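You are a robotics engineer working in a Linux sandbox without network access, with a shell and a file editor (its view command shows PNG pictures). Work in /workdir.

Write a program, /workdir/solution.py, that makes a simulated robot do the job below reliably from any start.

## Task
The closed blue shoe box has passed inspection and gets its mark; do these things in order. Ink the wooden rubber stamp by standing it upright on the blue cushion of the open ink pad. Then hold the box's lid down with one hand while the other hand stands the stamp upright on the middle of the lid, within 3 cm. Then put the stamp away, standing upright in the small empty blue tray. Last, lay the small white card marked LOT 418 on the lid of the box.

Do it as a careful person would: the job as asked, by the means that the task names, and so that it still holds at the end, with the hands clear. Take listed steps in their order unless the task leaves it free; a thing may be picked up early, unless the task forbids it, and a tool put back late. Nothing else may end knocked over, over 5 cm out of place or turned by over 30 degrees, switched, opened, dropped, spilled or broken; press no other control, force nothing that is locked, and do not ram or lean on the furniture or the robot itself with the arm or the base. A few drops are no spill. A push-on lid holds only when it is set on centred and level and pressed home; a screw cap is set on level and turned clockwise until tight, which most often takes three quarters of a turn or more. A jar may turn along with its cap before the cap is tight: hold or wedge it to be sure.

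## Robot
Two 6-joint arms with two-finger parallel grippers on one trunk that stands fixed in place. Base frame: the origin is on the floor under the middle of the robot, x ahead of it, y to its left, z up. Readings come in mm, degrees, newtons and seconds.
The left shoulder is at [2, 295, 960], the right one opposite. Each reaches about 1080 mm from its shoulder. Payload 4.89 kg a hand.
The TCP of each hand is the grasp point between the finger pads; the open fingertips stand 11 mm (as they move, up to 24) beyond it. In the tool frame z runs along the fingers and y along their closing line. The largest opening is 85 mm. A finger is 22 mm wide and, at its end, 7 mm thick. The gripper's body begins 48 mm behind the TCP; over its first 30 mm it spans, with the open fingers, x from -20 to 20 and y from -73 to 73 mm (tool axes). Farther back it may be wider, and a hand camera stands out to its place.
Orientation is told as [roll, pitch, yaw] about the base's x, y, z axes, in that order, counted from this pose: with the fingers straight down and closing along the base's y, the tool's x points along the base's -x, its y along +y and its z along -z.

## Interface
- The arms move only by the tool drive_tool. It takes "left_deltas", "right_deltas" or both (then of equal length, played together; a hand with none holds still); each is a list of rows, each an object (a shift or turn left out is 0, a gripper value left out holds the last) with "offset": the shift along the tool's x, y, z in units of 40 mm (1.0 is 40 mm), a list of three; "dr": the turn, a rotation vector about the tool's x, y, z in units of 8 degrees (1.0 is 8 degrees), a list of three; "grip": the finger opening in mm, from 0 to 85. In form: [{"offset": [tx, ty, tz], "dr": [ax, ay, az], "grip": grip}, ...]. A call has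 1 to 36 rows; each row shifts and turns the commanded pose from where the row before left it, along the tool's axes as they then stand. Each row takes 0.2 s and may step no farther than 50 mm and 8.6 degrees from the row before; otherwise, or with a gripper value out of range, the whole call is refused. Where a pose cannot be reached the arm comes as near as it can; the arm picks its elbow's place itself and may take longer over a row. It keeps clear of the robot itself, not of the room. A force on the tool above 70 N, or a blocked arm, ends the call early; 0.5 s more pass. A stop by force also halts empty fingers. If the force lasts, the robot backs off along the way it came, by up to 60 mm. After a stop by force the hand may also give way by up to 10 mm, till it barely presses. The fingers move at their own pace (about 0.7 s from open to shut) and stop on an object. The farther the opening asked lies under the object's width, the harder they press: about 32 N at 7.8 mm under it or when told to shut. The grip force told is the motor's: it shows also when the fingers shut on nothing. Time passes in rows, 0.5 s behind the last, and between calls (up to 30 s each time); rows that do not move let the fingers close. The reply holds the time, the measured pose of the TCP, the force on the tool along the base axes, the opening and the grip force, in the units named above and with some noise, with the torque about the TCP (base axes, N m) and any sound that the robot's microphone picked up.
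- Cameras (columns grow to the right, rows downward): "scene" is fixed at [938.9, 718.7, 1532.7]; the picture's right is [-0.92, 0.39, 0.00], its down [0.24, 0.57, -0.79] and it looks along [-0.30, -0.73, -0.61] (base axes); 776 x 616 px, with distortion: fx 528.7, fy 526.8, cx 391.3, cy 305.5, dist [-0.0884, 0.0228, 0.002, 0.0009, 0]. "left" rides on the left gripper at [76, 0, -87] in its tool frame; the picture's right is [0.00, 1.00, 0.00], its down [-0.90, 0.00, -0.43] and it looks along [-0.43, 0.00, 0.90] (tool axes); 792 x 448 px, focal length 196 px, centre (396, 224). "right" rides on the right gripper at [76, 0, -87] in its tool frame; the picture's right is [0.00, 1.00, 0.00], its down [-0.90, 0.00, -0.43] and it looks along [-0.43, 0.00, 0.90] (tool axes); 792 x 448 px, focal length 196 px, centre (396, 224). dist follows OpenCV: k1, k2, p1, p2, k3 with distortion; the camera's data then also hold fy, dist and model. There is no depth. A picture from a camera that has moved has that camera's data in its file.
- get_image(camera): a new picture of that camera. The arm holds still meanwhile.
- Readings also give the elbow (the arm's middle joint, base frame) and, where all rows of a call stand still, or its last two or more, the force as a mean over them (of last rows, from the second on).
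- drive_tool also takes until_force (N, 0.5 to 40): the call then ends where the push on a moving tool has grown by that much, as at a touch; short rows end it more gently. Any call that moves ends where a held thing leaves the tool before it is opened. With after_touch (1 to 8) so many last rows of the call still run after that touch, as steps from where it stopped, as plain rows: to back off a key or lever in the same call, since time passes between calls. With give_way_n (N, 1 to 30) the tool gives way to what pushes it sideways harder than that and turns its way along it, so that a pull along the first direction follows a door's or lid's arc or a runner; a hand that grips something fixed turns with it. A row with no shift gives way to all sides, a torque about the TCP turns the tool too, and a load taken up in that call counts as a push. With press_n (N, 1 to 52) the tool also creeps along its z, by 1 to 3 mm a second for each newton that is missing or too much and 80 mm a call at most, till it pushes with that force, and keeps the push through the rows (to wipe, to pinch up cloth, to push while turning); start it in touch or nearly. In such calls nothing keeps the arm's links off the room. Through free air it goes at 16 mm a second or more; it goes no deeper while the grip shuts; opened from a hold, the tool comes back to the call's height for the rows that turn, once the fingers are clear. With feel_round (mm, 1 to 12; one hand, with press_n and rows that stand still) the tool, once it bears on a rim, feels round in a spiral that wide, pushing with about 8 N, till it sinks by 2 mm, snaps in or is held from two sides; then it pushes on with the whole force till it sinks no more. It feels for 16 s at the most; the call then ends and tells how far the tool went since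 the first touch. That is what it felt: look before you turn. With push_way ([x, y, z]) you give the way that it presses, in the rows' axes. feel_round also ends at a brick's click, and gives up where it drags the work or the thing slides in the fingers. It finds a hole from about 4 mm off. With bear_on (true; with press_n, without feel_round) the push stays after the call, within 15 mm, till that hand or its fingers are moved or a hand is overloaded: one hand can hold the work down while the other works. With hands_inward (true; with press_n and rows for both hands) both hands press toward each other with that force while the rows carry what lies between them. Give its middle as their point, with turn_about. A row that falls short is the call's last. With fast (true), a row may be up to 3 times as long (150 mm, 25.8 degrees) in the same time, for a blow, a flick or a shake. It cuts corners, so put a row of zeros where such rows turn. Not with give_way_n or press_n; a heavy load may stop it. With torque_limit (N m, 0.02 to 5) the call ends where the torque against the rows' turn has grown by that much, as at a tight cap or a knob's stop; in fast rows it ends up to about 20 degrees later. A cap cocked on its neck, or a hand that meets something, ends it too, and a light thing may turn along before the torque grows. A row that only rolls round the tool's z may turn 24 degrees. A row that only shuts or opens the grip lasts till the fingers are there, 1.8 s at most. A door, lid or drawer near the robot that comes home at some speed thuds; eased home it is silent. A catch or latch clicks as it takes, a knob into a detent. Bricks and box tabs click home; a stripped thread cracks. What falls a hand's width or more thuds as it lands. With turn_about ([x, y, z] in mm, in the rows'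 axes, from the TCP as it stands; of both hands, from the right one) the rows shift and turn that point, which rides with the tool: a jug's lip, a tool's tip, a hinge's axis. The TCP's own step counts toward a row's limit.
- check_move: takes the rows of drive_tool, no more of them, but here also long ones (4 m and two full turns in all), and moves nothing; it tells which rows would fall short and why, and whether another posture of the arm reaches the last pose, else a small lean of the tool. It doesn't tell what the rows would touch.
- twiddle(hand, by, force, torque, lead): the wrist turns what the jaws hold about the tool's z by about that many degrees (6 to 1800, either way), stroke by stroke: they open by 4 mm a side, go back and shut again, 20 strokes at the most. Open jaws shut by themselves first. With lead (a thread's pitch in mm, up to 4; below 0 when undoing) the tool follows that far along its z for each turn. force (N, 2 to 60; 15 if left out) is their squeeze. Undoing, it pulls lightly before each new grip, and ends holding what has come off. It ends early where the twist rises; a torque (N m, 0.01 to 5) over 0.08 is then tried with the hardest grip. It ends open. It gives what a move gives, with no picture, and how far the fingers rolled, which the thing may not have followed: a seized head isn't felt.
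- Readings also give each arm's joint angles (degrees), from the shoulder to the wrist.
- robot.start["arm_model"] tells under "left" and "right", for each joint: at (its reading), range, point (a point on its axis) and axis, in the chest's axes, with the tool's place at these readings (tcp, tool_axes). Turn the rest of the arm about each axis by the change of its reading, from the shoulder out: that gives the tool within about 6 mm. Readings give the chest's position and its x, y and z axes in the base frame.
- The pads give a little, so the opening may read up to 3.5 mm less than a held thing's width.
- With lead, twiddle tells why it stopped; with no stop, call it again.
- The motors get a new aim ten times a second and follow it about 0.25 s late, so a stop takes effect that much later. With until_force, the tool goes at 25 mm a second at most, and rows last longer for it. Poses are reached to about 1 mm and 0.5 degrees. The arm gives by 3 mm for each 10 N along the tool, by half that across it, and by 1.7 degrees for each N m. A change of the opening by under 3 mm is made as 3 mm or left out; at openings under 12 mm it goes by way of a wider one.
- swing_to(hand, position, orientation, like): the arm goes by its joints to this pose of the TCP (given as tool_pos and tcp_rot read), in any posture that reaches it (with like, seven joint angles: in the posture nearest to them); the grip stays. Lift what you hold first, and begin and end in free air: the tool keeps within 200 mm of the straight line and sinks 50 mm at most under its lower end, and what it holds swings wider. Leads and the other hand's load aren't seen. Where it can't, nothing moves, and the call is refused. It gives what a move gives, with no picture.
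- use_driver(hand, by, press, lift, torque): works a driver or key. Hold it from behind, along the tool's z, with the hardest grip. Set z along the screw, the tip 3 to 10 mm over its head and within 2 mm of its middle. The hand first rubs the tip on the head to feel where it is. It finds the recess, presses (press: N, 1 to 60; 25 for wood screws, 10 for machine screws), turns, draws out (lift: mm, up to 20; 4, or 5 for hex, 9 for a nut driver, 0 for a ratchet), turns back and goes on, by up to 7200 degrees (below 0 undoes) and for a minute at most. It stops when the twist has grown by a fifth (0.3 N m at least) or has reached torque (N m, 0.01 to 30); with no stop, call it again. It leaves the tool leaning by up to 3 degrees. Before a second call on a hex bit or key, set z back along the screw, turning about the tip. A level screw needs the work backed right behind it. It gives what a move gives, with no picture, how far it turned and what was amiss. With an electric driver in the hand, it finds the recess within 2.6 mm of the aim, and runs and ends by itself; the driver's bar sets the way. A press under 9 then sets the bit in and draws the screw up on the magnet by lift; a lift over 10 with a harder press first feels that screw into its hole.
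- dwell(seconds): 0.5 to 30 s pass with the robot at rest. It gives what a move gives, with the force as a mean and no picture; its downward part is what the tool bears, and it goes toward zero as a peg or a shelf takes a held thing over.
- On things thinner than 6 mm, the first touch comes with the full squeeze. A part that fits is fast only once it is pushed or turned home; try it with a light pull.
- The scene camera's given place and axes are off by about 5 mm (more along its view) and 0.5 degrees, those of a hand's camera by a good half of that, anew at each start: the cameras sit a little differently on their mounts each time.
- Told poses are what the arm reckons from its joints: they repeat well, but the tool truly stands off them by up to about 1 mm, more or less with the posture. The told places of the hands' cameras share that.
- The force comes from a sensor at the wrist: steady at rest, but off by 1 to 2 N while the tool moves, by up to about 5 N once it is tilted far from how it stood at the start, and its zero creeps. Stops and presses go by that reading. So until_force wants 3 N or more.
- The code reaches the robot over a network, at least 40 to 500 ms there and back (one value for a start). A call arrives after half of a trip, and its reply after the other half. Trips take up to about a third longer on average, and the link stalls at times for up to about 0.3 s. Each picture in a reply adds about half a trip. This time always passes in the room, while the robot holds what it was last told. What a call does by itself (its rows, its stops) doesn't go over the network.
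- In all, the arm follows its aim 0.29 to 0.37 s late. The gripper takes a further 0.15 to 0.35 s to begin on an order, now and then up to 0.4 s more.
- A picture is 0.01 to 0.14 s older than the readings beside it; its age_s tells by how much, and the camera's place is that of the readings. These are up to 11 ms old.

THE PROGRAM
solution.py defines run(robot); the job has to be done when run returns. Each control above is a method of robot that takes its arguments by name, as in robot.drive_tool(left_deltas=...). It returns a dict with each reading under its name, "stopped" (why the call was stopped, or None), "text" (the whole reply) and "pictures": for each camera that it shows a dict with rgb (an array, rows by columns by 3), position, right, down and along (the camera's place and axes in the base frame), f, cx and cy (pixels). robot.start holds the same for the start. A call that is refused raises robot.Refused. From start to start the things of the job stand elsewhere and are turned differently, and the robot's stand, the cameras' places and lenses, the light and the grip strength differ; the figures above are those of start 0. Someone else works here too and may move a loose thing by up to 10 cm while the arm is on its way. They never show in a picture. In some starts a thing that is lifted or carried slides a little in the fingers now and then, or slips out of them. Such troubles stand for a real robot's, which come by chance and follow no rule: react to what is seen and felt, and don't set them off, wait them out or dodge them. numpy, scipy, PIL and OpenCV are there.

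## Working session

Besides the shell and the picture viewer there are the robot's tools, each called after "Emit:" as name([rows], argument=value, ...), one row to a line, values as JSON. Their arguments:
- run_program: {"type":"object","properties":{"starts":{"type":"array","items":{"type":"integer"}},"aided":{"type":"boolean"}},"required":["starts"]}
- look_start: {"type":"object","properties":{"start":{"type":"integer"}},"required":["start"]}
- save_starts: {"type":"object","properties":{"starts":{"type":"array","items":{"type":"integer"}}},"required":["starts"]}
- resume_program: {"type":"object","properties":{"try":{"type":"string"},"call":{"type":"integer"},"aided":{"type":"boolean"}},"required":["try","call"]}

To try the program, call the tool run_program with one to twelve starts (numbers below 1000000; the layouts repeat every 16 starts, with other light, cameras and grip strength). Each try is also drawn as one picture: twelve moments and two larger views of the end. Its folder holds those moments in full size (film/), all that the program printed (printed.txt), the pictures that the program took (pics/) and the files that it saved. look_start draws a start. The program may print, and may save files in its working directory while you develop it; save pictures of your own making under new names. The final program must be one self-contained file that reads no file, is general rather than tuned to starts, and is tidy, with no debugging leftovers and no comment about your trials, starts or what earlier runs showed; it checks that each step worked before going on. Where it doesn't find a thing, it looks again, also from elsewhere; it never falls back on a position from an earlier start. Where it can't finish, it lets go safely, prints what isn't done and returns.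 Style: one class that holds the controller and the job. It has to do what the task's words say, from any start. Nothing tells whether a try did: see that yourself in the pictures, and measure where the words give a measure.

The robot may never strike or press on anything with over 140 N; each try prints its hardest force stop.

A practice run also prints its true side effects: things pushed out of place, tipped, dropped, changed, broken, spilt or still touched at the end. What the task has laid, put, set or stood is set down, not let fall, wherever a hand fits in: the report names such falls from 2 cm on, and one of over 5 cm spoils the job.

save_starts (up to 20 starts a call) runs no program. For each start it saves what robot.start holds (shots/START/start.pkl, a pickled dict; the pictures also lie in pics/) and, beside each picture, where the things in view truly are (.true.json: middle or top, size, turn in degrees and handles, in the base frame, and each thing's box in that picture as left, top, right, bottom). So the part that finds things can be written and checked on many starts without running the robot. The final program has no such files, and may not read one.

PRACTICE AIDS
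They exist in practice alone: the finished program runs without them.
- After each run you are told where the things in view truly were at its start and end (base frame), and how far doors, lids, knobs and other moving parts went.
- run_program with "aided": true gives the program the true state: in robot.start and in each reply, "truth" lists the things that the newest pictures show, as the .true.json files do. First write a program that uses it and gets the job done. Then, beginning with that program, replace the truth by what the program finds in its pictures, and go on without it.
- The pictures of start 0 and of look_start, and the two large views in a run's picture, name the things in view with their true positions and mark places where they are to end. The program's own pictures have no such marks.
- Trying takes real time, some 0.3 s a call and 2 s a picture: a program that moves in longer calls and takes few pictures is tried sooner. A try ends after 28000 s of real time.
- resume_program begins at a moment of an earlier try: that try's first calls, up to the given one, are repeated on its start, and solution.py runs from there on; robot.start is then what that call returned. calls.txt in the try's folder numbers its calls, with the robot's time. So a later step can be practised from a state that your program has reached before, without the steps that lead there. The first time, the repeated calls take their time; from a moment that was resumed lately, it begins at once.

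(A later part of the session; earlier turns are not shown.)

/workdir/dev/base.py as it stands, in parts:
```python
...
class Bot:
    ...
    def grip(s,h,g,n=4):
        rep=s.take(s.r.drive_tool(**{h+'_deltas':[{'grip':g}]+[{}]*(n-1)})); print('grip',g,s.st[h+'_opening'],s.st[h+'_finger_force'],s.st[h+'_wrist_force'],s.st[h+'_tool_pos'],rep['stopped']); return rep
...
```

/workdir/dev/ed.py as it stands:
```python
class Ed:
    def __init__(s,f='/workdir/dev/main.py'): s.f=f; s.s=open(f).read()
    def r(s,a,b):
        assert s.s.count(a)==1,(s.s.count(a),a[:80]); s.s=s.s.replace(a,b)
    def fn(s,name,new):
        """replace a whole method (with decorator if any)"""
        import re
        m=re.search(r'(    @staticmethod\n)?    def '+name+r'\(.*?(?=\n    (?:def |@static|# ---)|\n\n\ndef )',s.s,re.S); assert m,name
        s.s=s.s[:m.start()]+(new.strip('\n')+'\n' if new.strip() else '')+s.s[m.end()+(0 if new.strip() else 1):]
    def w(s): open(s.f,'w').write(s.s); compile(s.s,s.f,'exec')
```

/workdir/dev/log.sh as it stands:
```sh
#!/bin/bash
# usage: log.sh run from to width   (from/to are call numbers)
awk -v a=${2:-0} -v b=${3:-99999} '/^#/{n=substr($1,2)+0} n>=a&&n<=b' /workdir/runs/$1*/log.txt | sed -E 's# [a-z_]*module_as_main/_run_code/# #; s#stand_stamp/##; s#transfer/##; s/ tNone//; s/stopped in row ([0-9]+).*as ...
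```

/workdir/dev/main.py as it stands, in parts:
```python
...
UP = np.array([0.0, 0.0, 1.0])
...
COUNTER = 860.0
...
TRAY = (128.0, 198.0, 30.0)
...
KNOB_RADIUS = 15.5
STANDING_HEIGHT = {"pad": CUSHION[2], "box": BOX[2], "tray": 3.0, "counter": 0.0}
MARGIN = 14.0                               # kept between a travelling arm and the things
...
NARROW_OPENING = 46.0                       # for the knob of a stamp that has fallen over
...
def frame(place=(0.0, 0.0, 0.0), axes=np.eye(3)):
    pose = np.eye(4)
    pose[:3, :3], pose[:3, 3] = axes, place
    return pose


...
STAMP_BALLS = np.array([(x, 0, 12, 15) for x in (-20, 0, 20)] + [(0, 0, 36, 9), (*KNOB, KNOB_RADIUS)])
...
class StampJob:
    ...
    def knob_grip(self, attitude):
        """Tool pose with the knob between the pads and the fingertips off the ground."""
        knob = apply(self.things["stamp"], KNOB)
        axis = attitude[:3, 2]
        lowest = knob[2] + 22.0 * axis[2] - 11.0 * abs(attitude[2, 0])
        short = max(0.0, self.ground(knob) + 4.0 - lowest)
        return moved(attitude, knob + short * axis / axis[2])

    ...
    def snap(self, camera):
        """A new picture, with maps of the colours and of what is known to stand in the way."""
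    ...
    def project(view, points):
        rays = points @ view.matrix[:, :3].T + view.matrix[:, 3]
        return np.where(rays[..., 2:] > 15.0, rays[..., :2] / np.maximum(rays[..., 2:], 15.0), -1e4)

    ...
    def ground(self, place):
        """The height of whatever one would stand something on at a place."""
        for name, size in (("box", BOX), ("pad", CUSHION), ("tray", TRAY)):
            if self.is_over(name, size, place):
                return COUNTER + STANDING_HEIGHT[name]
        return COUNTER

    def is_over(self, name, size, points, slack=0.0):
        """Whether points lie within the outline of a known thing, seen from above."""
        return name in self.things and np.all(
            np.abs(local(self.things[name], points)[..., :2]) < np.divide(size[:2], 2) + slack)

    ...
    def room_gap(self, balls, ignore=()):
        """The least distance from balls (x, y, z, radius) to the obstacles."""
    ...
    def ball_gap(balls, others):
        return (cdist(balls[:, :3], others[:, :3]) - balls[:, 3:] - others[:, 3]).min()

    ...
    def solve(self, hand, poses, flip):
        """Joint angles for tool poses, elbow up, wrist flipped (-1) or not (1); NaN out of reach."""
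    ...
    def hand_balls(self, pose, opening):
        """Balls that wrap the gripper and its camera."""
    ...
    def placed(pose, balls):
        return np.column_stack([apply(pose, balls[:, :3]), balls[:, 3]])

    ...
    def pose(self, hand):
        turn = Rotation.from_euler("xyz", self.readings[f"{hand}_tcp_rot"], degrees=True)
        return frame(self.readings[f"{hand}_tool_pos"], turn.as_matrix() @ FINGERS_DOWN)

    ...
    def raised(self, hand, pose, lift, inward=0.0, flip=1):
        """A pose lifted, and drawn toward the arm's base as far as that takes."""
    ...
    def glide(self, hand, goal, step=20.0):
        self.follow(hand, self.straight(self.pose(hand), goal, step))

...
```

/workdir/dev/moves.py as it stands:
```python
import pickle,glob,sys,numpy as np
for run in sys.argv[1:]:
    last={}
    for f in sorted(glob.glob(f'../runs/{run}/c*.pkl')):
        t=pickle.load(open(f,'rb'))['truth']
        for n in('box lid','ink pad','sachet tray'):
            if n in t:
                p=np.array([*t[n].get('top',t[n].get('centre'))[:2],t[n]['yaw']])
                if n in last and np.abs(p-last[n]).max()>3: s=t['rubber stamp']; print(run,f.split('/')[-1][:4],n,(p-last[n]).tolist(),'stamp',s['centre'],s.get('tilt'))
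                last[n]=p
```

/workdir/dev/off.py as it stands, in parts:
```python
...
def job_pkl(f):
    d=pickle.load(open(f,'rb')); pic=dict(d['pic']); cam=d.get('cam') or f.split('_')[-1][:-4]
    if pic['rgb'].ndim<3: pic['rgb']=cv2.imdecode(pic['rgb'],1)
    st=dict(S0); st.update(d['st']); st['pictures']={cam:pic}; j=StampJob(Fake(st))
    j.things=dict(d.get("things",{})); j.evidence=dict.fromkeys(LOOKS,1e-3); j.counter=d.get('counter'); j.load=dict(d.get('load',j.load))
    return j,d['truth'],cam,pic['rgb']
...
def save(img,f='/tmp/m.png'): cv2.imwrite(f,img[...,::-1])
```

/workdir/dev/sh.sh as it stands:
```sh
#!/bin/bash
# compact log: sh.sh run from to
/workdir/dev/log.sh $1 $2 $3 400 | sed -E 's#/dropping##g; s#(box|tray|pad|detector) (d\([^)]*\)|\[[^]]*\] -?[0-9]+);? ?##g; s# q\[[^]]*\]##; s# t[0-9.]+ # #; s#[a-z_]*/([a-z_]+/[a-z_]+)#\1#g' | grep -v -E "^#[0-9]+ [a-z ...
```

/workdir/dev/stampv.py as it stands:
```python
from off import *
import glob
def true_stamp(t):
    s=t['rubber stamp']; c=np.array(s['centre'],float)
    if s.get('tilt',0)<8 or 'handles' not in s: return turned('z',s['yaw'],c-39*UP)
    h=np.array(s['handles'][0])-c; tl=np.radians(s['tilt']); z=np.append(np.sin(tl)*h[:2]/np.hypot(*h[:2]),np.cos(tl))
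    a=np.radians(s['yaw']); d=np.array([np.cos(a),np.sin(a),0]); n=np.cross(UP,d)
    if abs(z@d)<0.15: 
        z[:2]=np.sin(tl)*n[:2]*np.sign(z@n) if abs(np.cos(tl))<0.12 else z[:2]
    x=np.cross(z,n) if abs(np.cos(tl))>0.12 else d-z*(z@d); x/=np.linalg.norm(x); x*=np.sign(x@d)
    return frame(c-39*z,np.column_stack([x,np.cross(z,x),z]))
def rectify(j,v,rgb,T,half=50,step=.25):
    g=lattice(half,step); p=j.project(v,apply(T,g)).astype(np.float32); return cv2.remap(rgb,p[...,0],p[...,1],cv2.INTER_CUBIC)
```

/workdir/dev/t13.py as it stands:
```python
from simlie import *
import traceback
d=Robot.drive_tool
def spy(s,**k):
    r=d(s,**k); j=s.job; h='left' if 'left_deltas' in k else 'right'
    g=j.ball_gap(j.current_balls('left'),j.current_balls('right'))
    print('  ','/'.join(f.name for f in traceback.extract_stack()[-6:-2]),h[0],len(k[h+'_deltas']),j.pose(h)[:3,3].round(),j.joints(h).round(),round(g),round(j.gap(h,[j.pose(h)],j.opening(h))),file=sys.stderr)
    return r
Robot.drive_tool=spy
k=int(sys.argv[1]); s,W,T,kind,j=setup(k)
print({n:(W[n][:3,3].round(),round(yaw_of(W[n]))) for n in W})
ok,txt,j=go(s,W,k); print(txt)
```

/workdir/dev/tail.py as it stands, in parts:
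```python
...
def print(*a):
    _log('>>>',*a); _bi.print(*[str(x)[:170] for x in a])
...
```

```bash
cd /workdir/dev; cat > e3.py <<'EOF'
from ed import Ed
e=Ed()
e.r('''            in_and_out = [grip @ frame(-back * UP) for back in (0, 35, 70)] + [self.raised(hand, grip, 90.0)]
            gap = self.gap(hand, in_and_out, self.knob_opening(), ("stamp", "other arm", "hollow"))
            fingers = np.vstack([self.hand_balls(grip, opening) for opening in (2 * KNOB_RADIUS, NARROW_OPENING)])
            if gap < 1 or self.ball_gap(fingers, self.placed(stamp, STAMP_BALLS[:-1])) < 2:
                continue
''','''            gap = self.grip_gap(hand, grip)
            if gap < 1:
                continue
''')
e.r('''    def knob_opening(self):
''','''    def grip_gap(self, hand, grip):
        """The least clearance of an arm that reaches in, shuts its fingers on the knob alone and rises."""
        way = [grip @ frame(-back * UP) for back in (0, 35, 70)] + [self.raised(hand, grip, 90.0)]
        fingers = np.vstack([self.hand_balls(grip, opening)
                             for opening in np.linspace(2 * KNOB_RADIUS, self.knob_opening(), 4)])
        beside = self.ball_gap(fingers, self.placed(self.things["stamp"], STAMP_BALLS[:-1]))
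        return min(self.gap(hand, way, self.knob_opening(), ("stamp", "hollow", "other arm")),
                   self.room_gap(fingers, ("stamp", "hollow", "counter")), beside - 1.0 if beside < 2 else np.inf)

    def knob_opening(self):
''')
e.r('''        grip = self.knob_grip(frame(axes=grip[:3, :3]))
        self.glide(hand, grip @ frame(-40 * UP))
''','''        grip = self.knob_grip(frame(axes=grip[:3, :3]))
        if self.grip_gap(hand, grip) < -3:
            raise RuntimeError("no room for the fingers at the knob")
        self.glide(hand, grip @ frame(-40 * UP))
''')
e.r('''        lift = self.lift_off(self.ground(stamp[:3, 3]))[2, 3]
        self.glide(hand, self.raised(hand, self.pose(hand), lift), step=10)
''','''        self.glide(hand, self.raised(hand, self.pose(hand), self.lift_off(grip)), step=10)
''')
e.r('''            lift=self.lift_off(COUNTER + STANDING_HEIGHT[target]),
''','''            lift=frame(self.lift_off(spots[0][0]) * UP),
''')
e.fn('lift_off','''
    def lift_off(self, pose):
        """The rise that takes the stamp clear of its ground there, at the tray also of the rim."""
        return TRAY[2] + 14.0 if self.is_over("tray", TRAY, pose[:3, 3], 20.0) else 24.0
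''')
e.r('''        def free(path):
            joints = self.solve(hand, np.array([start] + path), flip)
            return np.abs(np.diff(joints, axis=0)).max(initial=0.0) < 25.0 and (
                not path or self.gap(hand, path, opening, flip=flip) > min(MARGIN, *ends) - 2.0)
''','''        def clear(poses, margin):
            return not poses or self.gap(hand, poses, opening, flip=flip) > margin - 2.0

        def free(path):
            """Smooth, as clear as its ends, and in touch with nothing once away from them."""
            joints = self.solve(hand, np.array([start] + path), flip)
            away = [pose for pose in path if min(np.hypot(*(pose - end)[:2, 3]) for end in (start, goal)) > 30.0]
            return (np.abs(np.diff(joints, axis=0)).max(initial=0.0) < 25.0 and clear(path, min(MARGIN, *ends))
                    and (min(ends) > 3.0 or clear(away, 3.0)))
''')
e.r('TRIES = 8','TRIES = 12')
e.w()
EOF
python e3.py; ./py sim.py | cut -c1-150; ./py t11.py 016_start64:78 2>&1 | tail -5
```

```text
OK   0 90c 845r gap51 7s l:s@14 l:s@130 r:s@3 r:c@130 0 
OK   1 79c 736r gap32 7s l:s@14 l:s@130 l:s@3 r:c@130 0 
OK   2 75c 671r gap42 8s l:s@14 l:s@130 l:s@3 r:c@130 0 
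OK   3 81c 747r gap61 5s r:s@14 r:s@130 r:s@3 r:c@130 0 
OK   4 90c 817r gap28 9s l:s@14 r:s@130 l:s@3 r:c@130 1 putting the stamp away: the stamp is not where it was seen
OK   5 86c 784r gap33 10s l:s@14 l:s@130 l:s@3 r:c@130 1 putting the stamp away: the stamp is not where it was seen
OK   6 83c 781r gap51 6s l:s@14 r:s@130 l:s@3 r:c@130 0 
OK   7 100c 895r gap53 13s l:s@14 r:s@130 l:s@3 r:c@130 3 putting the stamp away: the stamp is not where it was seen
OK   8 87c 796r gap45 9s l:s@14 l:s@130 r:s@3 r:c@130 1 inking the stamp: the stamp is not where it was seen
OK   9 81c 760r gap43 7s l:s@14 r:s@130 l:s@3 r:c@130 0 
OK   10 85c 799r gap52 7s l:s@14 l:s@130 l:s@3 r:c@130 0 
OK   11 79c 691r gap32 9s l:s@14 l:s@130 l:s@3 r:c@130 0 
OK   12 82c 814r gap44 7s l:s@14 r:s@130 r:s@3 r:c@130 0 
OK   13 79c 732r gap48 7s l:s@14 l:s@130 l:s@3 r:c@130 0 
OK   14 75c 658r gap63 8s l:s@14 l:s@130 l:s@3 r:c@130 0 
OK   15 81c 752r gap34 7s l:s@14 l:s@130 l:s@3 r:c@130 0 
016_start64:78 knob [748. 302. 880.] axis [0.12 0.99 0.02]
   left 775 0 [((-70, 5, 0), 0, 4), ((-70, 5, 180), 0, 4), ((-70, 10, 0), 0, 4), ((-70, 10, 180), 0, 4)]
   right 115 0 [((40, 25, 0), -4, -4), ((90, 35, 0), -5, 6), ((90, 35, 180), -5, 6), ((40, 30, 0), -4, -4)]
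   plan None 2.3
   nudge left [-165.  170.  180.] [-14.  27.  -8.] [ -7. -41.   0.] 0.1
```

```bash
cd /workdir/dev; timeout 570 ./py simlie.py $(seq 0 35) | cut -c1-200 | grep -v -E "OK .* 0 $"
```

```text
1 free [999, -93, 876] ax-108  FAIL 1 38c 389r gap37 22s N 13 inking the stamp: the stamp is out of reach | not done: inking the stamp, stamping the lid, putting the stamp away, laying the card on t
3 padlid [1037, 72, 878] ax-56  FAIL 3 170c 2658r gap43 27s N 13 inking the stamp: the stamp does not get within reach of its place | inking the stamp: the stamp is out of reach | not done: inking the
4 lid [780, -341, 1006] ax29 end OK   4 119c 1105r gap34 20s r:s@0L r:s@0 l:s@14 r:s@130 l:s@3 r:c@130 1 inking the stamp: the stamp is not where it was seen
10 lid [952, -175, 1006] ax54 end FAIL 10 18c 114r gap52 10s  13 inking the stamp: the stamp is out of reach | not done: inking the stamp, stamping the lid, putting the stamp away, laying the card on 
11 bybox [968, -127, 876] ax-43  FAIL 11 274c 5574r gap40 41s N SCENE SCENE SCENE SCENE SCENE SCENE SCENE SCENE SCENE SCENE SCENE 13 inking the stamp: the stamp is out of reach | inking the stamp: not
26 tray [1055, 430, 879] ax61 end OK   10 134c 1499r gap38 17s N l:s@0L l:s@0 l:s@14 l:s@130 l:s@3 r:c@130 1 inking the stamp: the stamp does not get within reach of its place
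32 36
```

```bash
cd /workdir/dev; grep -n "def grip_gap\|def lift_off\|def clear(\|^TRIES\|def rest(" main.py; python -m py_compile main.py && echo compiled; ./py t13.py 3 2>&1 | cut -c1-220 | grep -v "viewpoints\|/glide\|/travel" | head -30
```

```text
49:TRIES = 12
271:    def grip_gap(self, hand, grip):
320:    def lift_off(self, pose):
1446:    def rest(self, hand, flip=1):
1489:        def clear(poses, margin):
compiled
   <lambda>/stand_stamp/nudge_stamp/feel l 24 [979. 131. 893.] [  13.   64.   39.  130.  104. -155.] 363 0
   <lambda>/stand_stamp/nudge_stamp/feel l 15 [1018.  117.  893.] [  13.   77.   12.  116.  104. -155.] 377 -19
   <lambda>/stand_stamp/nudge_stamp/feel l 24 [1048.   35.  891.] [ 11.  78.  23. 149.  75. -13.] 395 -13
   <lambda>/stand_stamp/nudge_stamp/feel l 15 [1069.   72.  891.] [  8.  82.  16. 145.  73. -15.] 419 -21
   <lambda>/stand_stamp/nudge_stamp/feel l 24 [1059.   73.  891.] [ 11.  77.  25. 152.  87.  -2.] 389 -10
   <lambda>/stand_stamp/nudge_stamp/feel l 15 [1080.  109.  891.] [  9.  80.  19. 149.  85.  -4.] 412 -21
   <lambda>/stand_stamp/nudge_stamp/feel l 24 [1062.  195.  891.] [  3.  70.  41. 160.  81.  -8.] 427 2
   <lambda>/stand_stamp/nudge_stamp/feel l 15 [1069.  154.  891.] [  6.  73.  33. 156.  83.  -6.] 415 -21
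   <lambda>/stand_stamp/nudge_stamp/feel l 24 [1067.   83.  891.] [  14.   84.   12.  144.  100. -171.] 392 -11
   <lambda>/stand_stamp/nudge_stamp/feel l 15 [1046.  119.  891.] [  12.   73.   35.  157.   99. -172.] 377 -10
   <lambda>/stand_stamp/nudge_stamp/feel l 24 [1051.  115.  891.] [ 12.  74.  32. 155.  99.   8.] 378 -14
   <lambda>/stand_stamp/nudge_stamp/feel l 15 [1030.  151.  891.] [ 10.  67.  46. 163.  97.   6.] 383 -12
   <lambda>/stand_stamp/nudge_stamp/feel l 24 [1045.  126.  891.] [  8.  70.  40. 160.  85.  -5.] 396 -10
   <lambda>/stand_stamp/nudge_stamp/feel l 15 [1077.  153.  891.] [  6.  75.  29. 154.  83.  -6.] 419 -21
   <lambda>/stand_stamp/nudge_stamp/feel l 24 [1075.  255.  891.] [  2.  71.  39. 159.  92.   1.] 434 2
   <lambda>/stand_stamp/nudge_stamp/feel l 15 [1083.  213.  891.] [  5.  74.  31. 155.  94.   3.] 422 -21
   <lambda>/stand_stamp/nudge_stamp/feel l 24 [1092.  223.  891.] [  4.  76.  27. 153.  93.   3.] 431 2
   <lambda>/stand_stamp/nudge_stamp/feel l 15 [1084.  182.  891.] [  7.  77.  25. 152.  95.   5.] 414 -21
   <lambda>/stand_stamp/nudge_stamp/feel l 24 [1046.  101.  891.] [  9.  72.  36. 158.  86.  -4.] 389 -3
   <lambda>/stand_stamp/nudge_stamp/feel l 15 [1053.  143.  891.] [  7.  71.  39. 159.  84.  -5.] 405 -17
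   <lambda>/stand_stamp/nudge_stamp/feel l 24 [1061.  215.  891.] [  5.  70.  41. 160.  94.   3.] 414 8
   <lambda>/stand_stamp/nudge_stamp/feel l 15 [1069.  174.  891.] [  8.  74.  33. 156.  96.   5.] 403 -18
   <lambda>/stand_stamp/nudge_stamp/feel l 24 [1059.  167.  891.] [  11.   76.   27.  150.  110. -162.] 386 -3
   <lambda>/stand_stamp/nudge_stamp/feel l 15 [1052.  126.  891.] [  14.   79.   21.  146.  112. -160.] 376 -11
   <lambda>/stand_stamp/nudge_stamp/feel l 24 [1061.   69.  891.] [  15.   83.   12.  145.  101. -171.] 386 -14
   <lambda>/stand_stamp/nudge_stamp/feel l 15 [1040.  106.  891.] [  13.   72.   35.  157.  100. -172.] 372 -12
   <lambda>/stand_stamp/nudge_stamp/feel l 24 [1070.  192.  891.] [  3.  71.  37. 158.  81.  -8.] 428 7
   <lambda>/stand_stamp/nudge_stamp/feel l 15 [1062.  151.  891.] [  6.  72.  36. 158.  83.  -6.] 411 -20
   <lambda>/stand_stamp/nudge_stamp/feel l 24 [1065.   50.  891.] [ 10.  83.  12. 144.  74. -13.] 415 -15
   <lambda>/stand_stamp/nudge_stamp/feel l 15 [1072.   91.  891.] [  7.  80.  18. 146.  72. -15.] 424 -21
```

```bash
cd /workdir/dev; (cat main.py tail.py; echo "DROP_STAMP, DROP_CARD = 0, 1.0"; cat drop.py) > ../solution.py; python -m py_compile ../solution.py && echo ok
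```

```text
ok
```

Emit:
run_program(starts=[66,67,68,69,70,71,72,73], aided=true)

```text
start 66: the program ran to its end; ended at 1924 s after 703 calls; force stops 0; side effects: lot card was dropped, not set down; inspection card was let fall 10 cm into its place; picture: runs/017_start66/film.png
truly, at the start (base frame, mm): rubber stamp middle [746.0, 203.0, 899.0], turned 0.0 degrees; ink pad top [893.0, 99.0, 874.0], turned -134.0 degrees; box lid middle [755.0, -217.0, 972.0], turned 0.0 degrees; sachet tray top [842.0, 332.0, 863.0], turned -68.0 degrees; inspection card middle [613.0, 167.0, 860.0], turned -98.0 degrees; shoe box middle [755.0, -217.0, 923.0], turned 0.0 degrees
truly, at the end (base frame, mm): rubber stamp middle [842.0, 334.0, 903.0], turned 61.0 degrees; ink pad top [893.0, 99.0, 874.0], turned -134.0 degrees; box lid middle [755.0, -217.0, 972.0], turned 0.0 degrees; sachet tray top [842.0, 332.0, 863.0], turned -68.0 degrees; inspection card middle [667.0, 146.0, 860.0], turned -84.0 degrees; shoe box middle [755.0, -217.0, 923.0], turned 0.0 degrees
truly, parts that move: spray bottle trigger turns from 0 (shut) to 20 (open) degrees: -0 at the start, -0 to -0 on the way, -0 at the end; left bench cupboard door turns from 0 (shut) to 108 (open) degrees: 0 at the start, 0 to 0 on the way, 0 at the end; detector switch turns from 0 (shut) to 90 (open) degrees: 0 at the start, 0 to 0 on the way, 0 at the end; top packing bench drawer slides from 0 (shut) to 495 (open) mm: 0 at the start, 0 to 0 on the way, 0 at the end
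done: inking the stamp
done: stamping the lid
done: putting the stamp away
laying the card on the lid: TEST DROP card right at [625.0, 164.0, 981.0]
laying the card on the lid: the card is not seen
laying the card on the lid: the card is not seen
laying the card on the lid: the card is not seen
laying the card on the lid: the card is not seen
laying the card on the lid: the card is not seen
laying the card on the lid: the card is not seen
laying the card on the lid: the card is not seen
laying the card on the lid: the card is not seen
laying the card on the lid: the card is not seen
laying the card on the lid: the card is not seen
laying the card on the lid: the card is not seen
not done: laying the card on the lid
truth: ['ink pad 2mm tilt0', 'box lid 4mm tilt0', 'sachet tray 2mm tilt0']

start 67: the program ran to its end; ended at 2893 s after 949 calls; force stops 0; side effects: lot card was dropped, not set down; inspection card was let fall 15 cm into its place; picture: runs/017_start67/film.png
truly, at the start (base frame, mm): rubber stamp middle [732.0, 31.0, 899.0], turned 0.0 degrees; ink pad top [936.0, 3.0, 874.0], turned -62.0 degrees; box lid middle [884.0, -306.0, 972.0], turned -93.0 degrees; sachet tray top [801.0, 263.0, 863.0], turned 57.0 degrees; inspection card middle [804.0, 17.0, 860.0], turned 91.0 degrees
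truly, at the end (base frame, mm): rubber stamp middle [799.0, 264.0, 903.0], turned -13.0 degrees; ink pad top [936.0, 3.0, 874.0], turned -62.0 degrees; box lid middle [884.0, -306.0, 972.0], turned -93.0 degrees; sachet tray top [801.0, 263.0, 863.0], turned 57.0 degrees; inspection card middle [745.0, -91.0, 860.0], turned 97.0 degrees
truly, parts that move: spray bottle trigger turns from 0 (shut) to 20 (open) degrees: -0 at the start, -0 to -0 on the way, -0 at the end; top packing bench drawer slides from 0 (shut) to 495 (open) mm: 0 at the start, 0 to 0 on the way, 0 at the end; left bench cupboard door turns from 0 (shut) to 108 (open) degrees: 0 at the start, 0 to 0 on the way, 0 at the end; detector switch turns from 0 (shut) to 90 (open) degrees: 0 at the start, 0 to 0 on the way, 0 at the end; second packing bench drawer slides from 0 (shut) to 495 (open) mm: 0 at the start, 0 to 0 on the way, 0 at the end
done: inking the stamp
done: stamping the lid
done: putting the stamp away
laying the card on the lid: TEST DROP card right at [735.0, -80.0, 1038.0]
laying the card on the lid: the card is not seen
laying the card on the lid: the card is not seen
laying the card on the lid: the card is not seen
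laying the card on the lid: the card is not seen
laying the card on the lid: the card is not seen
laying the card on the lid: the card is not seen
laying the card on the lid: the card is not seen
laying the card on the lid: the card is not seen
laying the card on the lid: the card is not seen
laying the card on the lid: the card is not seen
laying the card on the lid: the card is not seen
not done: laying the card on the lid
truth: ['ink pad 2mm tilt0', 'box lid 3mm tilt0', 'sachet tray 2mm tilt0']

start 68: the program ran to its end; ended at 319 s after 139 calls; force stops 0; side effects: shoe box was pushed out of place; picture: runs/017_start68/film.png
truly, at the start (base frame, mm): rubber stamp middle [711.0, 104.0, 899.0], turned 0.0 degrees; ink pad top [818.0, 1.0, 874.0], turned -114.0 degrees; box lid middle [749.0, -276.0, 972.0], turned -168.0 degrees; sachet tray top [979.0, 254.0, 863.0], turned 19.0 degrees; inspection card middle [684.0, -39.0, 860.0], turned 115.0 degrees; shoe box middle [749.0, -276.0, 923.0], turned -168.0 degrees
truly, at the end (base frame, mm): rubber stamp middle [983.0, 256.0, 903.0], turned 75.0 degrees; ink pad top [818.0, 1.0, 874.0], turned -114.0 degrees; box lid middle [800.0, -339.0, 972.0], turned -168.0 degrees; sachet tray top [979.0, 254.0, 863.0], turned 19.0 degrees; inspection card middle [749.0, -274.0, 990.0], turned 112.0 degrees
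truly, parts that move: spray bottle trigger turns from 0 (shut) to 20 (open) degrees: -0 at the start, -0 to -0 on the way, -0 at the end; left bench cupboard door turns from 0 (shut) to 108 (open) degrees: 0 at the start, 0 to 0 on the way, 0 at the end
done: inking the stamp
done: stamping the lid
done: putting the stamp away
laying the card on the lid: TEST DROP card right at [709.0, -197.0, 1039.0]
done: laying the card on the lid
truth: ['ink pad 3mm tilt0', 'box lid 3mm tilt0', 'sachet tray 4mm tilt0']

start 69: the program ran to its end; ended at 334 s after 144 calls; force stops 0; side effects: none; picture: runs/017_start69/film.png
truly, at the start (base frame, mm): rubber stamp middle [808.0, 171.0, 899.0], turned 0.0 degrees; ink pad top [927.0, 135.0, 874.0], turned -177.0 degrees; box lid middle [750.0, -327.0, 972.0], turned 102.0 degrees; sachet tray top [1036.0, 319.0, 863.0], turned 45.0 degrees; inspection card middle [748.0, -23.0, 860.0], turned 56.0 degrees; shoe box middle [750.0, -327.0, 923.0], turned 102.0 degrees
truly, at the end (base frame, mm): rubber stamp middle [1040.0, 324.0, 903.0], turned 0.0 degrees; ink pad top [927.0, 135.0, 874.0], turned -177.0 degrees; box lid middle [750.0, -327.0, 972.0], turned 102.0 degrees; sachet tray top [1036.0, 319.0, 863.0], turned 45.0 degrees; inspection card middle [743.0, -323.0, 990.0], turned 78.0 degrees; shoe box middle [750.0, -327.0, 923.0], turned 102.0 degrees
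truly, parts that move: spray bottle trigger turns from 0 (shut) to 20 (open) degrees: -0 at the start, -0 to -0 on the way, -0 at the end; left bench cupboard door turns from 0 (shut) to 108 (open) degrees: 0 at the start, 0 to 0 on the way, 0 at the end
done: inking the stamp
done: stamping the lid
done: putting the stamp away
laying the card on the lid: TEST DROP card right at [685.0, -26.0, 965.0]
done: laying the card on the lid
truth: ['ink pad 1mm tilt0', 'box lid 5mm tilt0', 'sachet tray 6mm tilt0']

start 70: the program ran to its end; ended at 2251 s after 765 calls; force stops 0; side effects: lot card was dropped, not set down; inspection card was let fall 16 cm into its place; picture: runs/017_start70/film.png
truly, at the start (base frame, mm): rubber stamp middle [784.0, 163.0, 899.0], turned 0.0 degrees; ink pad top [899.0, 16.0, 874.0], turned -10.0 degrees; box lid middle [722.0, -229.0, 972.0], turned 27.0 degrees; sachet tray top [1013.0, 398.0, 863.0], turned 91.0 degrees; inspection card middle [730.0, 59.0, 860.0], turned -163.0 degrees
truly, at the end (base frame, mm): 
truly, parts that move: spray bottle trigger turns from 0 (shut) to 20 (open) degrees: -0 at the start, -0 to -0 on the way, -0 at the end; left bench cupboard door turns from 0 (shut) to 108 (open) degrees: 0 at the start, 0 to 0 on the way, 0 at the end
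done: inking the stamp
done: stamping the lid
done: putting the stamp away
laying the card on the lid: TEST DROP card right at [668.0, -51.0, 1047.0]
laying the card on the lid: the card is not seen
laying the card on the lid: the card is not seen
laying the card on the lid: the card is not seen
laying the card on the lid: the card is not seen
laying the card on the lid: the card is not seen
laying the card on the lid: the card is not seen
laying the card on the lid: the card is not seen
laying the card on the lid: the card is not seen
laying the card on the lid: the card is not seen
laying the card on the lid: the card is not seen
laying the card on the lid: the card is not seen
not done: laying the card on the lid
truth: ['ink pad 4mm tilt0', 'box lid 6mm tilt0', 'sachet tray 3mm tilt0']

start 71: the program ran to its end; ended at 294 s after 131 calls; force stops 0; side effects: none; picture: runs/017_start71/film.png
truly, at the start (base frame, mm): rubber stamp middle [776.0, 102.0, 899.0], turned 0.0 degrees; ink pad top [888.0, 40.0, 874.0], turned -168.0 degrees; box lid middle [710.0, -366.0, 972.0], turned -136.0 degrees; sachet tray top [979.0, 275.0, 863.0], turned -17.0 degrees; inspection card middle [717.0, -91.0, 860.0], turned 160.0 degrees; shoe box middle [710.0, -366.0, 923.0], turned -136.0 degrees
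truly, at the end (base frame, mm): rubber stamp middle [978.0, 278.0, 903.0], turned 69.0 degrees; ink pad top [888.0, 40.0, 874.0], turned -167.0 degrees; box lid middle [710.0, -366.0, 972.0], turned -136.0 degrees; sachet tray top [979.0, 275.0, 863.0], turned -17.0 degrees; inspection card middle [678.0, -333.0, 990.0], turned 155.0 degrees; shoe box middle [710.0, -366.0, 923.0], turned -136.0 degrees
truly, parts that move: top packing bench drawer slides from 0 (shut) to 495 (open) mm: 0 at the start, 0 to 0 on the way, 0 at the end; spray bottle trigger turns from 0 (shut) to 20 (open) degrees: -0 at the start, -0 to -0 on the way, -0 at the end; second packing bench drawer slides from 0 (shut) to 495 (open) mm: 0 at the start, 0 to 0 on the way, 0 at the end; left bench cupboard door turns from 0 (shut) to 108 (open) degrees: 0 at the start, 0 to 0 on the way, 0 at the end
done: inking the stamp
done: stamping the lid
done: putting the stamp away
laying the card on the lid: TEST DROP card right at [699.0, -335.0, 1039.0]
done: laying the card on the lid
truth: ['ink pad 2mm tilt0', 'box lid 6mm tilt0', 'sachet tray 3mm tilt0']

start 72: the program ran to its end; ended at 2666 s after 937 calls; force stops 0; side effects: lot card was dropped, not set down; inspection card was let fall 16 cm into its place; picture: runs/017_start72/film.png
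truly, at the start (base frame, mm): rubber stamp middle [723.0, 59.0, 899.0], turned 0.0 degrees; ink pad top [888.0, 15.0, 874.0], turned -121.0 degrees; box lid middle [799.0, -236.0, 972.0], turned 171.0 degrees; sachet tray top [776.0, 258.0, 863.0], turned 150.0 degrees; inspection card middle [630.0, -23.0, 860.0], turned 109.0 degrees
truly, at the end (base frame, mm): rubber stamp middle [777.0, 257.0, 903.0], turned 80.0 degrees; ink pad top [888.0, 15.0, 874.0], turned -121.0 degrees; box lid middle [799.0, -236.0, 972.0], turned 171.0 degrees; sachet tray top [776.0, 258.0, 863.0], turned 150.0 degrees; inspection card middle [685.0, 12.0, 860.0], turned -122.0 degrees; shoe box middle [799.0, -236.0, 923.0], turned 171.0 degrees
truly, parts that move: spray bottle trigger turns from 0 (shut) to 20 (open) degrees: -0 at the start, -0 to -0 on the way, -0 at the end; left bench cupboard door turns from 0 (shut) to 108 (open) degrees: 0 at the start, 0 to 0 on the way, 0 at the end; top packing bench drawer slides from 0 (shut) to 495 (open) mm: 0 at the start, 0 to 0 on the way, 0 at the end; detector switch turns from 0 (shut) to 90 (open) degrees: 0 at the start, 0 to 0 on the way, 0 at the end; second packing bench drawer slides from 0 (shut) to 495 (open) mm: 0 at the start, 0 to 0 on the way, 0 at the end
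done: inking the stamp
done: stamping the lid
done: putting the stamp away
laying the card on the lid: TEST DROP card right at [669.0, -81.0, 1043.0]
laying the card on the lid: the card is not seen
laying the card on the lid: the card is not seen
laying the card on the lid: the card is not seen
laying the card on the lid: the card is not seen
laying the card on the lid: the card is not seen
laying the card on the lid: the card is not seen
laying the card on the lid: the card is not seen
laying the card on the lid: the card is not seen
laying the card on the lid: the card is not seen
laying the card on the lid: the card is not seen
laying the card on the lid: the card is not seen
not done: laying the card on the lid
truth: ['ink pad 4mm tilt0', 'box lid 3mm tilt0', 'sachet tray 1mm tilt0']

start 73: the program ran to its end; ended at 2085 s after 808 calls; force stops 0; side effects: lot card was dropped, not set down; inspection card was let fall 16 cm into its place; picture: runs/017_start73/film.png
truly, at the start (base frame, mm): rubber stamp middle [712.0, 118.0, 899.0], turned 0.0 degrees; ink pad top [837.0, 51.0, 874.0], turned -96.0 degrees; box lid middle [710.0, -260.0, 972.0], turned -120.0 degrees; sachet tray top [812.0, 357.0, 864.0], turned -21.0 degrees; inspection card middle [641.0, 235.0, 860.0], turned 98.0 degrees
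truly, at the end (base frame, mm): 
truly, parts that move: spray bottle trigger turns from 0 (shut) to 20 (open) degrees: -0 at the start, -0 to -0 on the way, -0 at the end; top packing bench drawer slides from 0 (shut) to 495 (open) mm: 0 at the start, 0 to 0 on the way, 0 at the end; left bench cupboard door turns from 0 (shut) to 108 (open) degrees: 0 at the start, 0 to 0 on the way, 0 at the end
done: inking the stamp
done: stamping the lid
done: putting the stamp away
laying the card on the lid: TEST DROP card right at [621.0, 226.0, 1044.0]
laying the card on the lid: the card is not seen
laying the card on the lid: the card is not seen
laying the card on the lid: the card is not seen
laying the card on the lid: the card is not seen
laying the card on the lid: the card is not seen
laying the card on the lid: the card is not seen
laying the card on the lid: the card is not seen
laying the card on the lid: the card is not seen
laying the card on the lid: the card is not seen
laying the card on the lid: the card is not seen
laying the card on the lid: the card is not seen
not done: laying the card on the lid
truth: ['ink pad 2mm tilt0', 'box lid 2mm tilt0', 'sachet tray 1mm tilt0']
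```

```bash
cd /workdir/dev; for s in 66 67 70 72 73; do n=$(awk '/^#/{n=substr($1,2)+0} /TEST DROP/{print n; exit}' ../runs/017_start$s/log.txt); echo "== $s drop at call $n"; ls ../runs/017_start$s/c*.pkl | awk -v n=$n -F'/c' '{k=substr($2,1,3)+0; if(k>n&&k<n+22) printf "%s ", $2}'; echo; done; ./py moves.py 017_start68; cat stampv.py | head -30; cat off.py
```

```text
== 66 drop at call 107
108_left.pkl 109_right.pkl 110_scene.pkl 112_left.pkl 114_left.pkl 116_left.pkl 118_left.pkl 122_right.pkl 124_right.pkl 126_right.pkl 128_right.pkl 
== 67 drop at call 110
111_left.pkl 112_right.pkl 113_scene.pkl 116_left.pkl 118_left.pkl 120_left.pkl 122_left.pkl 126_right.pkl 128_right.pkl 130_right.pkl 
== 70 drop at call 120
121_left.pkl 122_right.pkl 123_scene.pkl 125_left.pkl 127_left.pkl 129_left.pkl 131_left.pkl 135_right.pkl 137_right.pkl 139_right.pkl 141_right.pkl 
== 72 drop at call 110
111_left.pkl 112_right.pkl 113_scene.pkl 115_left.pkl 118_left.pkl 122_left.pkl 124_left.pkl 128_right.pkl 130_right.pkl 
== 73 drop at call 111
112_left.pkl 113_right.pkl 114_scene.pkl 116_left.pkl 118_left.pkl 120_left.pkl 122_left.pkl 127_right.pkl 129_right.pkl 131_right.pkl 
017_start68 c131 box lid [41.0, -49.0, 0.0] stamp [983.0, 256.0, 903.0] 0
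017_start68 c133 box lid [10.0, -14.0, 0.0] stamp [983.0, 256.0, 903.0] 0
from off import *
import glob
def true_stamp(t):
    s=t['rubber stamp']; c=np.array(s['centre'],float)
    if s.get('tilt',0)<8 or 'handles' not in s: return turned('z',s['yaw'],c-39*UP)
    h=np.array(s['handles'][0])-c; tl=np.radians(s['tilt']); z=np.append(np.sin(tl)*h[:2]/np.hypot(*h[:2]),np.cos(tl))
    a=np.radians(s['yaw']); d=np.array([np.cos(a),np.sin(a),0]); n=np.cross(UP,d)
    if abs(z@d)<0.15: 
        z[:2]=np.sin(tl)*n[:2]*np.sign(z@n) if abs(np.cos(tl))<0.12 else z[:2]
    x=np.cross(z,n) if abs(np.cos(tl))>0.12 else d-z*(z@d); x/=np.linalg.norm(x); x*=np.sign(x@d)
    return frame(c-39*z,np.column_stack([x,np.cross(z,x),z]))
def rectify(j,v,rgb,T,half=50,step=.25):
    g=lattice(half,step); p=j.project(v,apply(T,g)).astype(np.float32); return cv2.remap(rgb,p[...,0],p[...,1],cv2.INTER_CUBIC)
import sys, pickle, time, json, numpy as np, cv2
sys.path.insert(0,'/workdir/dev')
from main import *
import kin
NAMES={'box':'box lid','tray':'sachet tray','pad':'ink pad','stamp':'rubber stamp','card':'inspection card'}
class Fake:
    Refused=KeyError
    def __init__(s,start): s.start=start; s.pics=start.get('pictures',{})
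    def get_image(s,camera): return {'pictures':s.pics}
S0=pickle.load(open('/workdir/shots/0/start.pkl','rb'))
def job_start(s):
    st=pickle.load(open(f'/workdir/shots/{s}/start.pkl','rb')); return StampJob(Fake(st)),kin.truth(s)
def job_pkl(f):
    d=pickle.load(open(f,'rb')); pic=dict(d['pic']); cam=d.get('cam') or f.split('_')[-1][:-4]
    if pic['rgb'].ndim<3: pic['rgb']=cv2.imdecode(pic['rgb'],1)
    st=dict(S0); st.update(d['st']); st['pictures']={cam:pic}; j=StampJob(Fake(st))
    j.things=dict(d.get("things",{})); j.evidence=dict.fromkeys(LOOKS,1e-3); j.counter=d.get('counter'); j.load=dict(d.get('load',j.load))
    return j,d['truth'],cam,pic['rgb']
def err(T,n,truth):
    if T is None: return f'{n}:None'
    t=truth.get(NAMES.get(n))
    if not t: return f'{n}:{T[:2,3].round()},{yaw_of(T):.0f}'
    c=apply(T,(0,0,39 if n=='stamp' else 0)); tc=np.array(t.get('top',t.get('centre')))
    return f"{n}:({c[0]-tc[0]:.0f},{c[1]-tc[1]:.0f},{(yaw_of(T)-t.get('yaw',0)+90)%180-90:.0f}d)"+('LYING' if T[2,2]<.9 else '')
def overlay(j,view,rgb,things=None):
    im=rgb.copy(); im[np.isfinite(view.arms)]=im[np.isfinite(view.arms)]//2+np.uint8([50,0,0])
    for n,T in (things or j.things).items():
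        if n=='card':
            cv2.polylines(im,[np.int32(j.project(view,apply(T,outline(CARD,0,1))))],True,(255,0,255)); continue
        m=j.draw(np.zeros(im.shape[:2],np.uint8),view,n,T); cv2.drawContours(im,cv2.findContours(m,cv2.RETR_LIST,cv2.CHAIN_APPROX_NONE)[0],-1,(255,255,0))
    if j.counter is not None:
        p=j.project(view,apply(j.counter,np.linspace((0,-600,0),(0,600,0),30))); cv2.polylines(im,[np.int32(p[p[:,0]>-5000])],False,(0,255,255))
    return im
def colours(view): return np.uint8(255*np.dstack([view.colours[c] for c in('wood','green','blue')]))
def save(img,f='/tmp/m.png'): cv2.imwrite(f,img[...,::-1])
```

View /workdir/runs/017_start66/film.png

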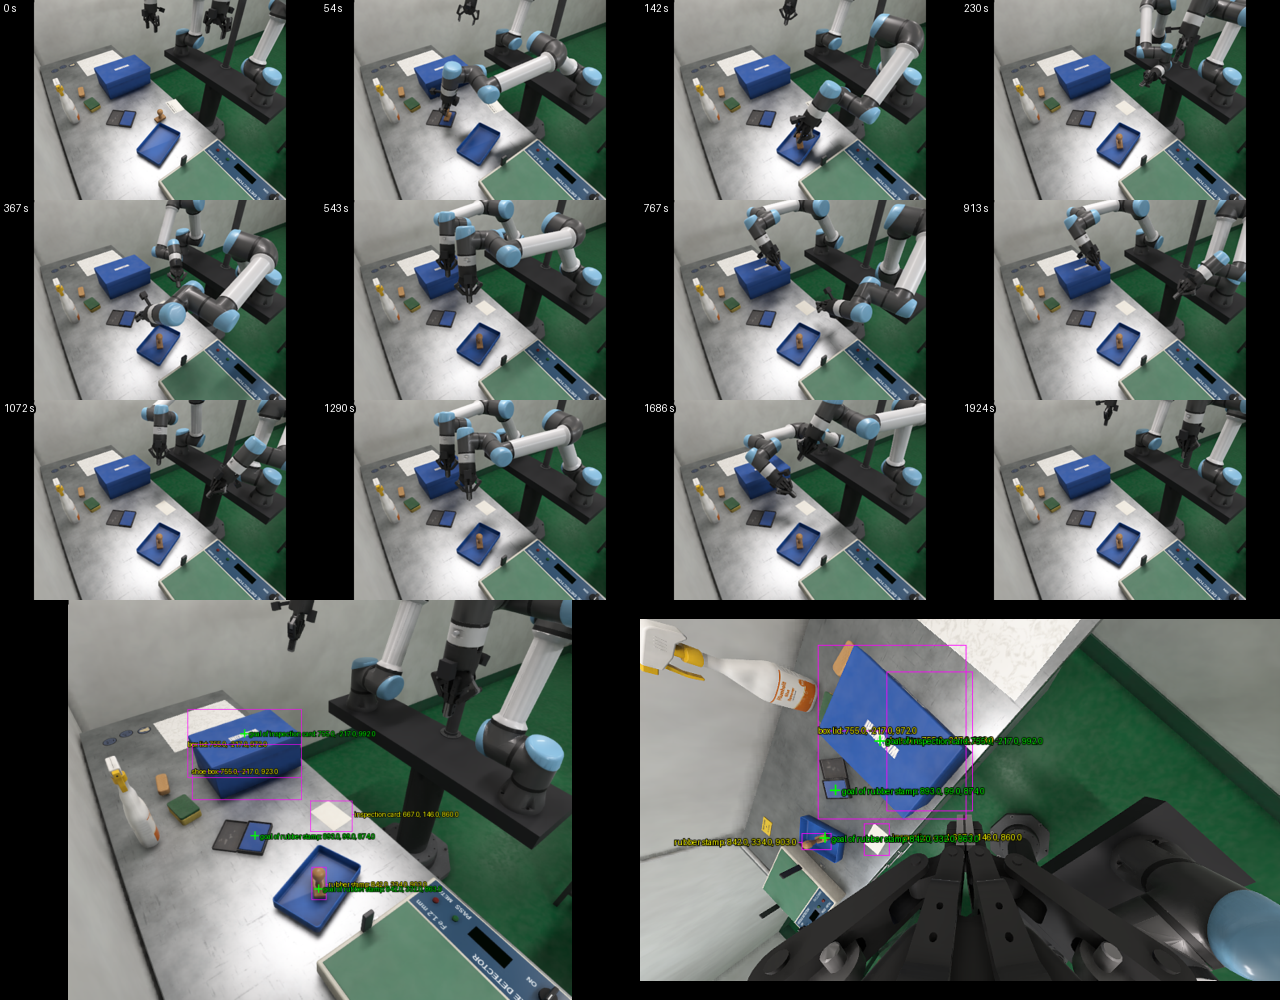

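```bash
cd /workdir/dev; cat > cv.py <<'EOF'
"""cv.py RUN:call ... -> rectified crops around the true card"""
from stampv import *
ims=[]
for a in sys.argv[1:]:
    run,n=a.split(':'); f=min(glob.glob(f'../runs/{run}/c*.pkl'),key=lambda f:abs(int(f.split('/c')[-1][:3])-int(n)-.1))
    j,t,cam,rgb=job_pkl(f); v=j.snap(cam); c=t['inspection card']; print(a,cam,c)
    c=np.array(c['centre'],float); px=j.project(v,c); rad=np.linalg.norm(v.matrix[0,:3]-v.matrix[2,:3]*(v.matrix[0,:3]@v.matrix[2,:3]))*150/(c@v.matrix[2,:3]+v.matrix[2,3]); z=160/rad
    im=cv2.warpAffine(rgb,np.array([[z,0,160-z*px[0]],[0,z,160-z*px[1]]]),(320,320),flags=cv2.INTER_CUBIC)
    cv2.putText(im,f"{run[-2:]}:{f.split('/c')[-1][:-4]}",(2,14),0,.5,(255,0,255)); ims.append(im)
ims+=[ims[0]*0]*(-len(ims)%4)
save(np.vstack([np.hstack(ims[i:i+4]) for i in range(0,len(ims),4)]))
EOF
./py cv.py 017_start66:112 017_start66:114 017_start67:116 017_start67:118 017_start72:115 017_start72:118 017_start70:123 017_start70:125 017_start73:114 017_start73:116 017_start68:131 017_start68:133 | cut -c1-260; ./sh.sh 017_start68 108 140 | cut -c1-170
```

```text
017_start66:112 left {'name': 'inspection card', 'centre': [667.0, 146.0, 860.0], 'size': [105.0, 74.0, 1.0], 'yaw': -84.0, 'tilt': 180, 'foot_top_z': [860.0, 861.0]}
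017_start66:114 left {'name': 'inspection card', 'centre': [667.0, 146.0, 860.0], 'size': [105.0, 74.0, 1.0], 'yaw': -84.0, 'tilt': 180, 'foot_top_z': [860.0, 861.0]}
017_start67:116 left {'name': 'inspection card', 'centre': [745.0, -91.0, 860.0], 'size': [105.0, 74.0, 1.0], 'yaw': 97.0, 'tilt': 180, 'foot_top_z': [860.0, 861.0]}
017_start67:118 left {'name': 'inspection card', 'centre': [745.0, -91.0, 860.0], 'size': [105.0, 74.0, 1.0], 'yaw': 97.0, 'tilt': 180, 'foot_top_z': [860.0, 861.0]}
017_start72:115 left {'name': 'inspection card', 'centre': [685.0, 12.0, 860.0], 'size': [105.0, 74.0, 1.0], 'yaw': -122.0, 'tilt': 180, 'foot_top_z': [860.0, 861.0]}
017_start72:118 left {'name': 'inspection card', 'centre': [685.0, 12.0, 860.0], 'size': [105.0, 74.0, 1.0], 'yaw': -122.0, 'tilt': 180, 'foot_top_z': [860.0, 861.0]}
017_start70:123 scene {'name': 'inspection card', 'centre': [669.0, -51.0, 1049.0], 'size': [105.0, 74.0, 1.0], 'yaw': -166.0, 'tilt': 10, 'foot_top_z': [1038.0, 1059.0]}
017_start70:125 left {'name': 'inspection card', 'centre': [669.0, -51.0, 1049.0], 'size': [105.0, 74.0, 1.0], 'yaw': -166.0, 'tilt': 10, 'foot_top_z': [1038.0, 1059.0]}
017_start73:114 scene {'name': 'inspection card', 'centre': [625.0, 229.0, 1046.0], 'size': [105.0, 74.0, 1.0], 'yaw': 97.0, 'tilt': 0, 'foot_top_z': [1045.0, 1046.0]}
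017_start73:116 left {'name': 'inspection card', 'centre': [625.0, 229.0, 1046.0], 'size': [105.0, 74.0, 1.0], 'yaw': 97.0, 'tilt': 0, 'foot_top_z': [1045.0, 1046.0]}
017_start68:131 right {'name': 'inspection card', 'centre': [737.0, -258.0, 990.0], 'size': [105.0, 74.0, 1.0], 'yaw': 112.0, 'tilt': 1, 'foot_top_z': [989.0, 991.0]}
017_start68:133 right {'name': 'inspection card', 'centre': [749.0, -274.0, 990.0], 'size': [105.0, 74.0, 1.0], 'yaw': 112.0, 'tilt': 1, 'foot_top_z': [989.0, 991.0]}
#109 sees_held_card/viewpoints  l 4r p[478.3,109.7,1058.9] F[-0.7,0.7,-2.1] o0.0 
     sees_held_card 0.6s True m-/.69
#111 park/travel  l 11r p[500.2,300.6,1209.3] F[-1.1,-0.7,-1.6] o0.0 
#112 put_card_down/travel  r 19r p[676.7,-196.8,1050.8] F[0.2,0.7,-1.7] o0.3 
#113 travel/set_fingers  r 2r p[676.7,-196.7,1050.9] F[0.3,1.3,-1.4] o40.1 
#114 put_card_down/travel  
#115 put_card_down/travel  r 3r p[633.9,-197.4,1064] F[0.5,0.4,-1.3] o40.1 
#116 travel/set_fingers  r 2r p[634,-197.2,1064] F[0.5,0.6,-1.3] o0.0 
>>> laying the card on the lid: TEST DROP card right at [709,-197,1039]
     see_card 0.7s False m-/- 
     see_card 0.7s True m-/.73 card d(-3,1,-1deg) true[686,-198,990] tilt1 up1.0 edge 579.0 over -64.4
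#119 viewpoints/park/travel  r 7r p[539.2,-279.3,1180.4] F[0.5,0.8,-1.1] o0.0 
#120 viewpoints/park  r 0r p[439.6,-299.8,1210.1] F[-0.4,0.1,-0.7] o0.0 
#121 find_card/viewpoints  r 7r p[569.3,-196.8,1195.8] F[-0.4,-0.1,-1.3] o0.0 
     see_card 1.1s True m-/.89/.88/.88 card d(1,-2,-1deg) true[686,-198,990] tilt1 up1.0 edge 579.1 over -67.6
     plan_slide 1.2s ('left',array([ 168.,-273.,   0.]))
#123 make_way/park/travel  r 7r p[439.8,-299.8,1209.8] F[-0.6,-0.4,-0.7] o0.0 
#124 slide_card/travel  l 31r p[689.5,-199.6,1067.4] F[-0.6,0.2,-1.3] o0.0 
#125 touch_down/glide  l 6r p[691.6,-199.5,1027.3] F[-0.4,0,-0.4] o0.0 
#126 touch_down/feel  l 7r p[691.2,-199.2,1017.5] F[-0.2,-0.2,-0.2] o0.0 TOUCH7
     see_card 1.1s False m-/-/-/- card d(1,-2,-1deg) true[686,-198,990] tilt1 up1.0 edge 579.1 over -67.6
#128 watch_card/viewpoints  r 15r p[612.4,-329.1,1172.3] F[-0.8,0,-0.9] o0.0 
     see_card 1.1s True m-/.70/.79/.79 card d(2,-2,-1deg) true[687,-198,990] tilt1 up1.0 edge 582.5 over -67.0
#130 slide_card/press  l 17r p[742.3,-260.6,1017.4] F[-2.9,1.8,4.6] o0.0 
     see_card 1.1s True m-/-/.79/.79 card d(2,-1,-0deg) true[737,-258,990] tilt1 up1.0 edge 581.8 over -117.3
#132 slide_card/press  l 9r p[754,-276.9,1017] F[-3.4,2.9,6] o0.0 
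     see_card 1.1s False m-/-/-/- card d(0,1,-0deg) true[749,-274,990] tilt1 up1.0 edge 581.8 over -127.8
#134 watch_card/viewpoints  r 5r p[675.2,-401.6,1171.8] F[-0.6,0.3,-1.6] o0.0 
     see_card 1.1s True m-/-/.82/.82 card d(2,-2,-1deg) true[749,-274,990] tilt1 up1.0 edge 582.3 over -129.2
#136 slide_card/glide  l 6r p[754.9,-277.9,1062.2] F[-0.9,-0.2,-1.7] o0.0 
     see_card 1.1s True m-/.66/.65/.65 card d(3,-2,-0deg) true[749,-274,990] tilt1 up1.0 edge 582.3 over -130.2
>>> done: laying the card on the lid
#138 park/travel  l 23r p[441.6,300.6,1210] F[-0.1,-0.5,-0.4] o0.0 
#139 park/travel  r 15r p[439.5,-300.5,1209.8] F[0.3,-0.3,-0.8] o0.0 
>>> truth: ['ink pad 3mm tilt0','box lid 3mm tilt0','sachet tray 4mm tilt0']
```

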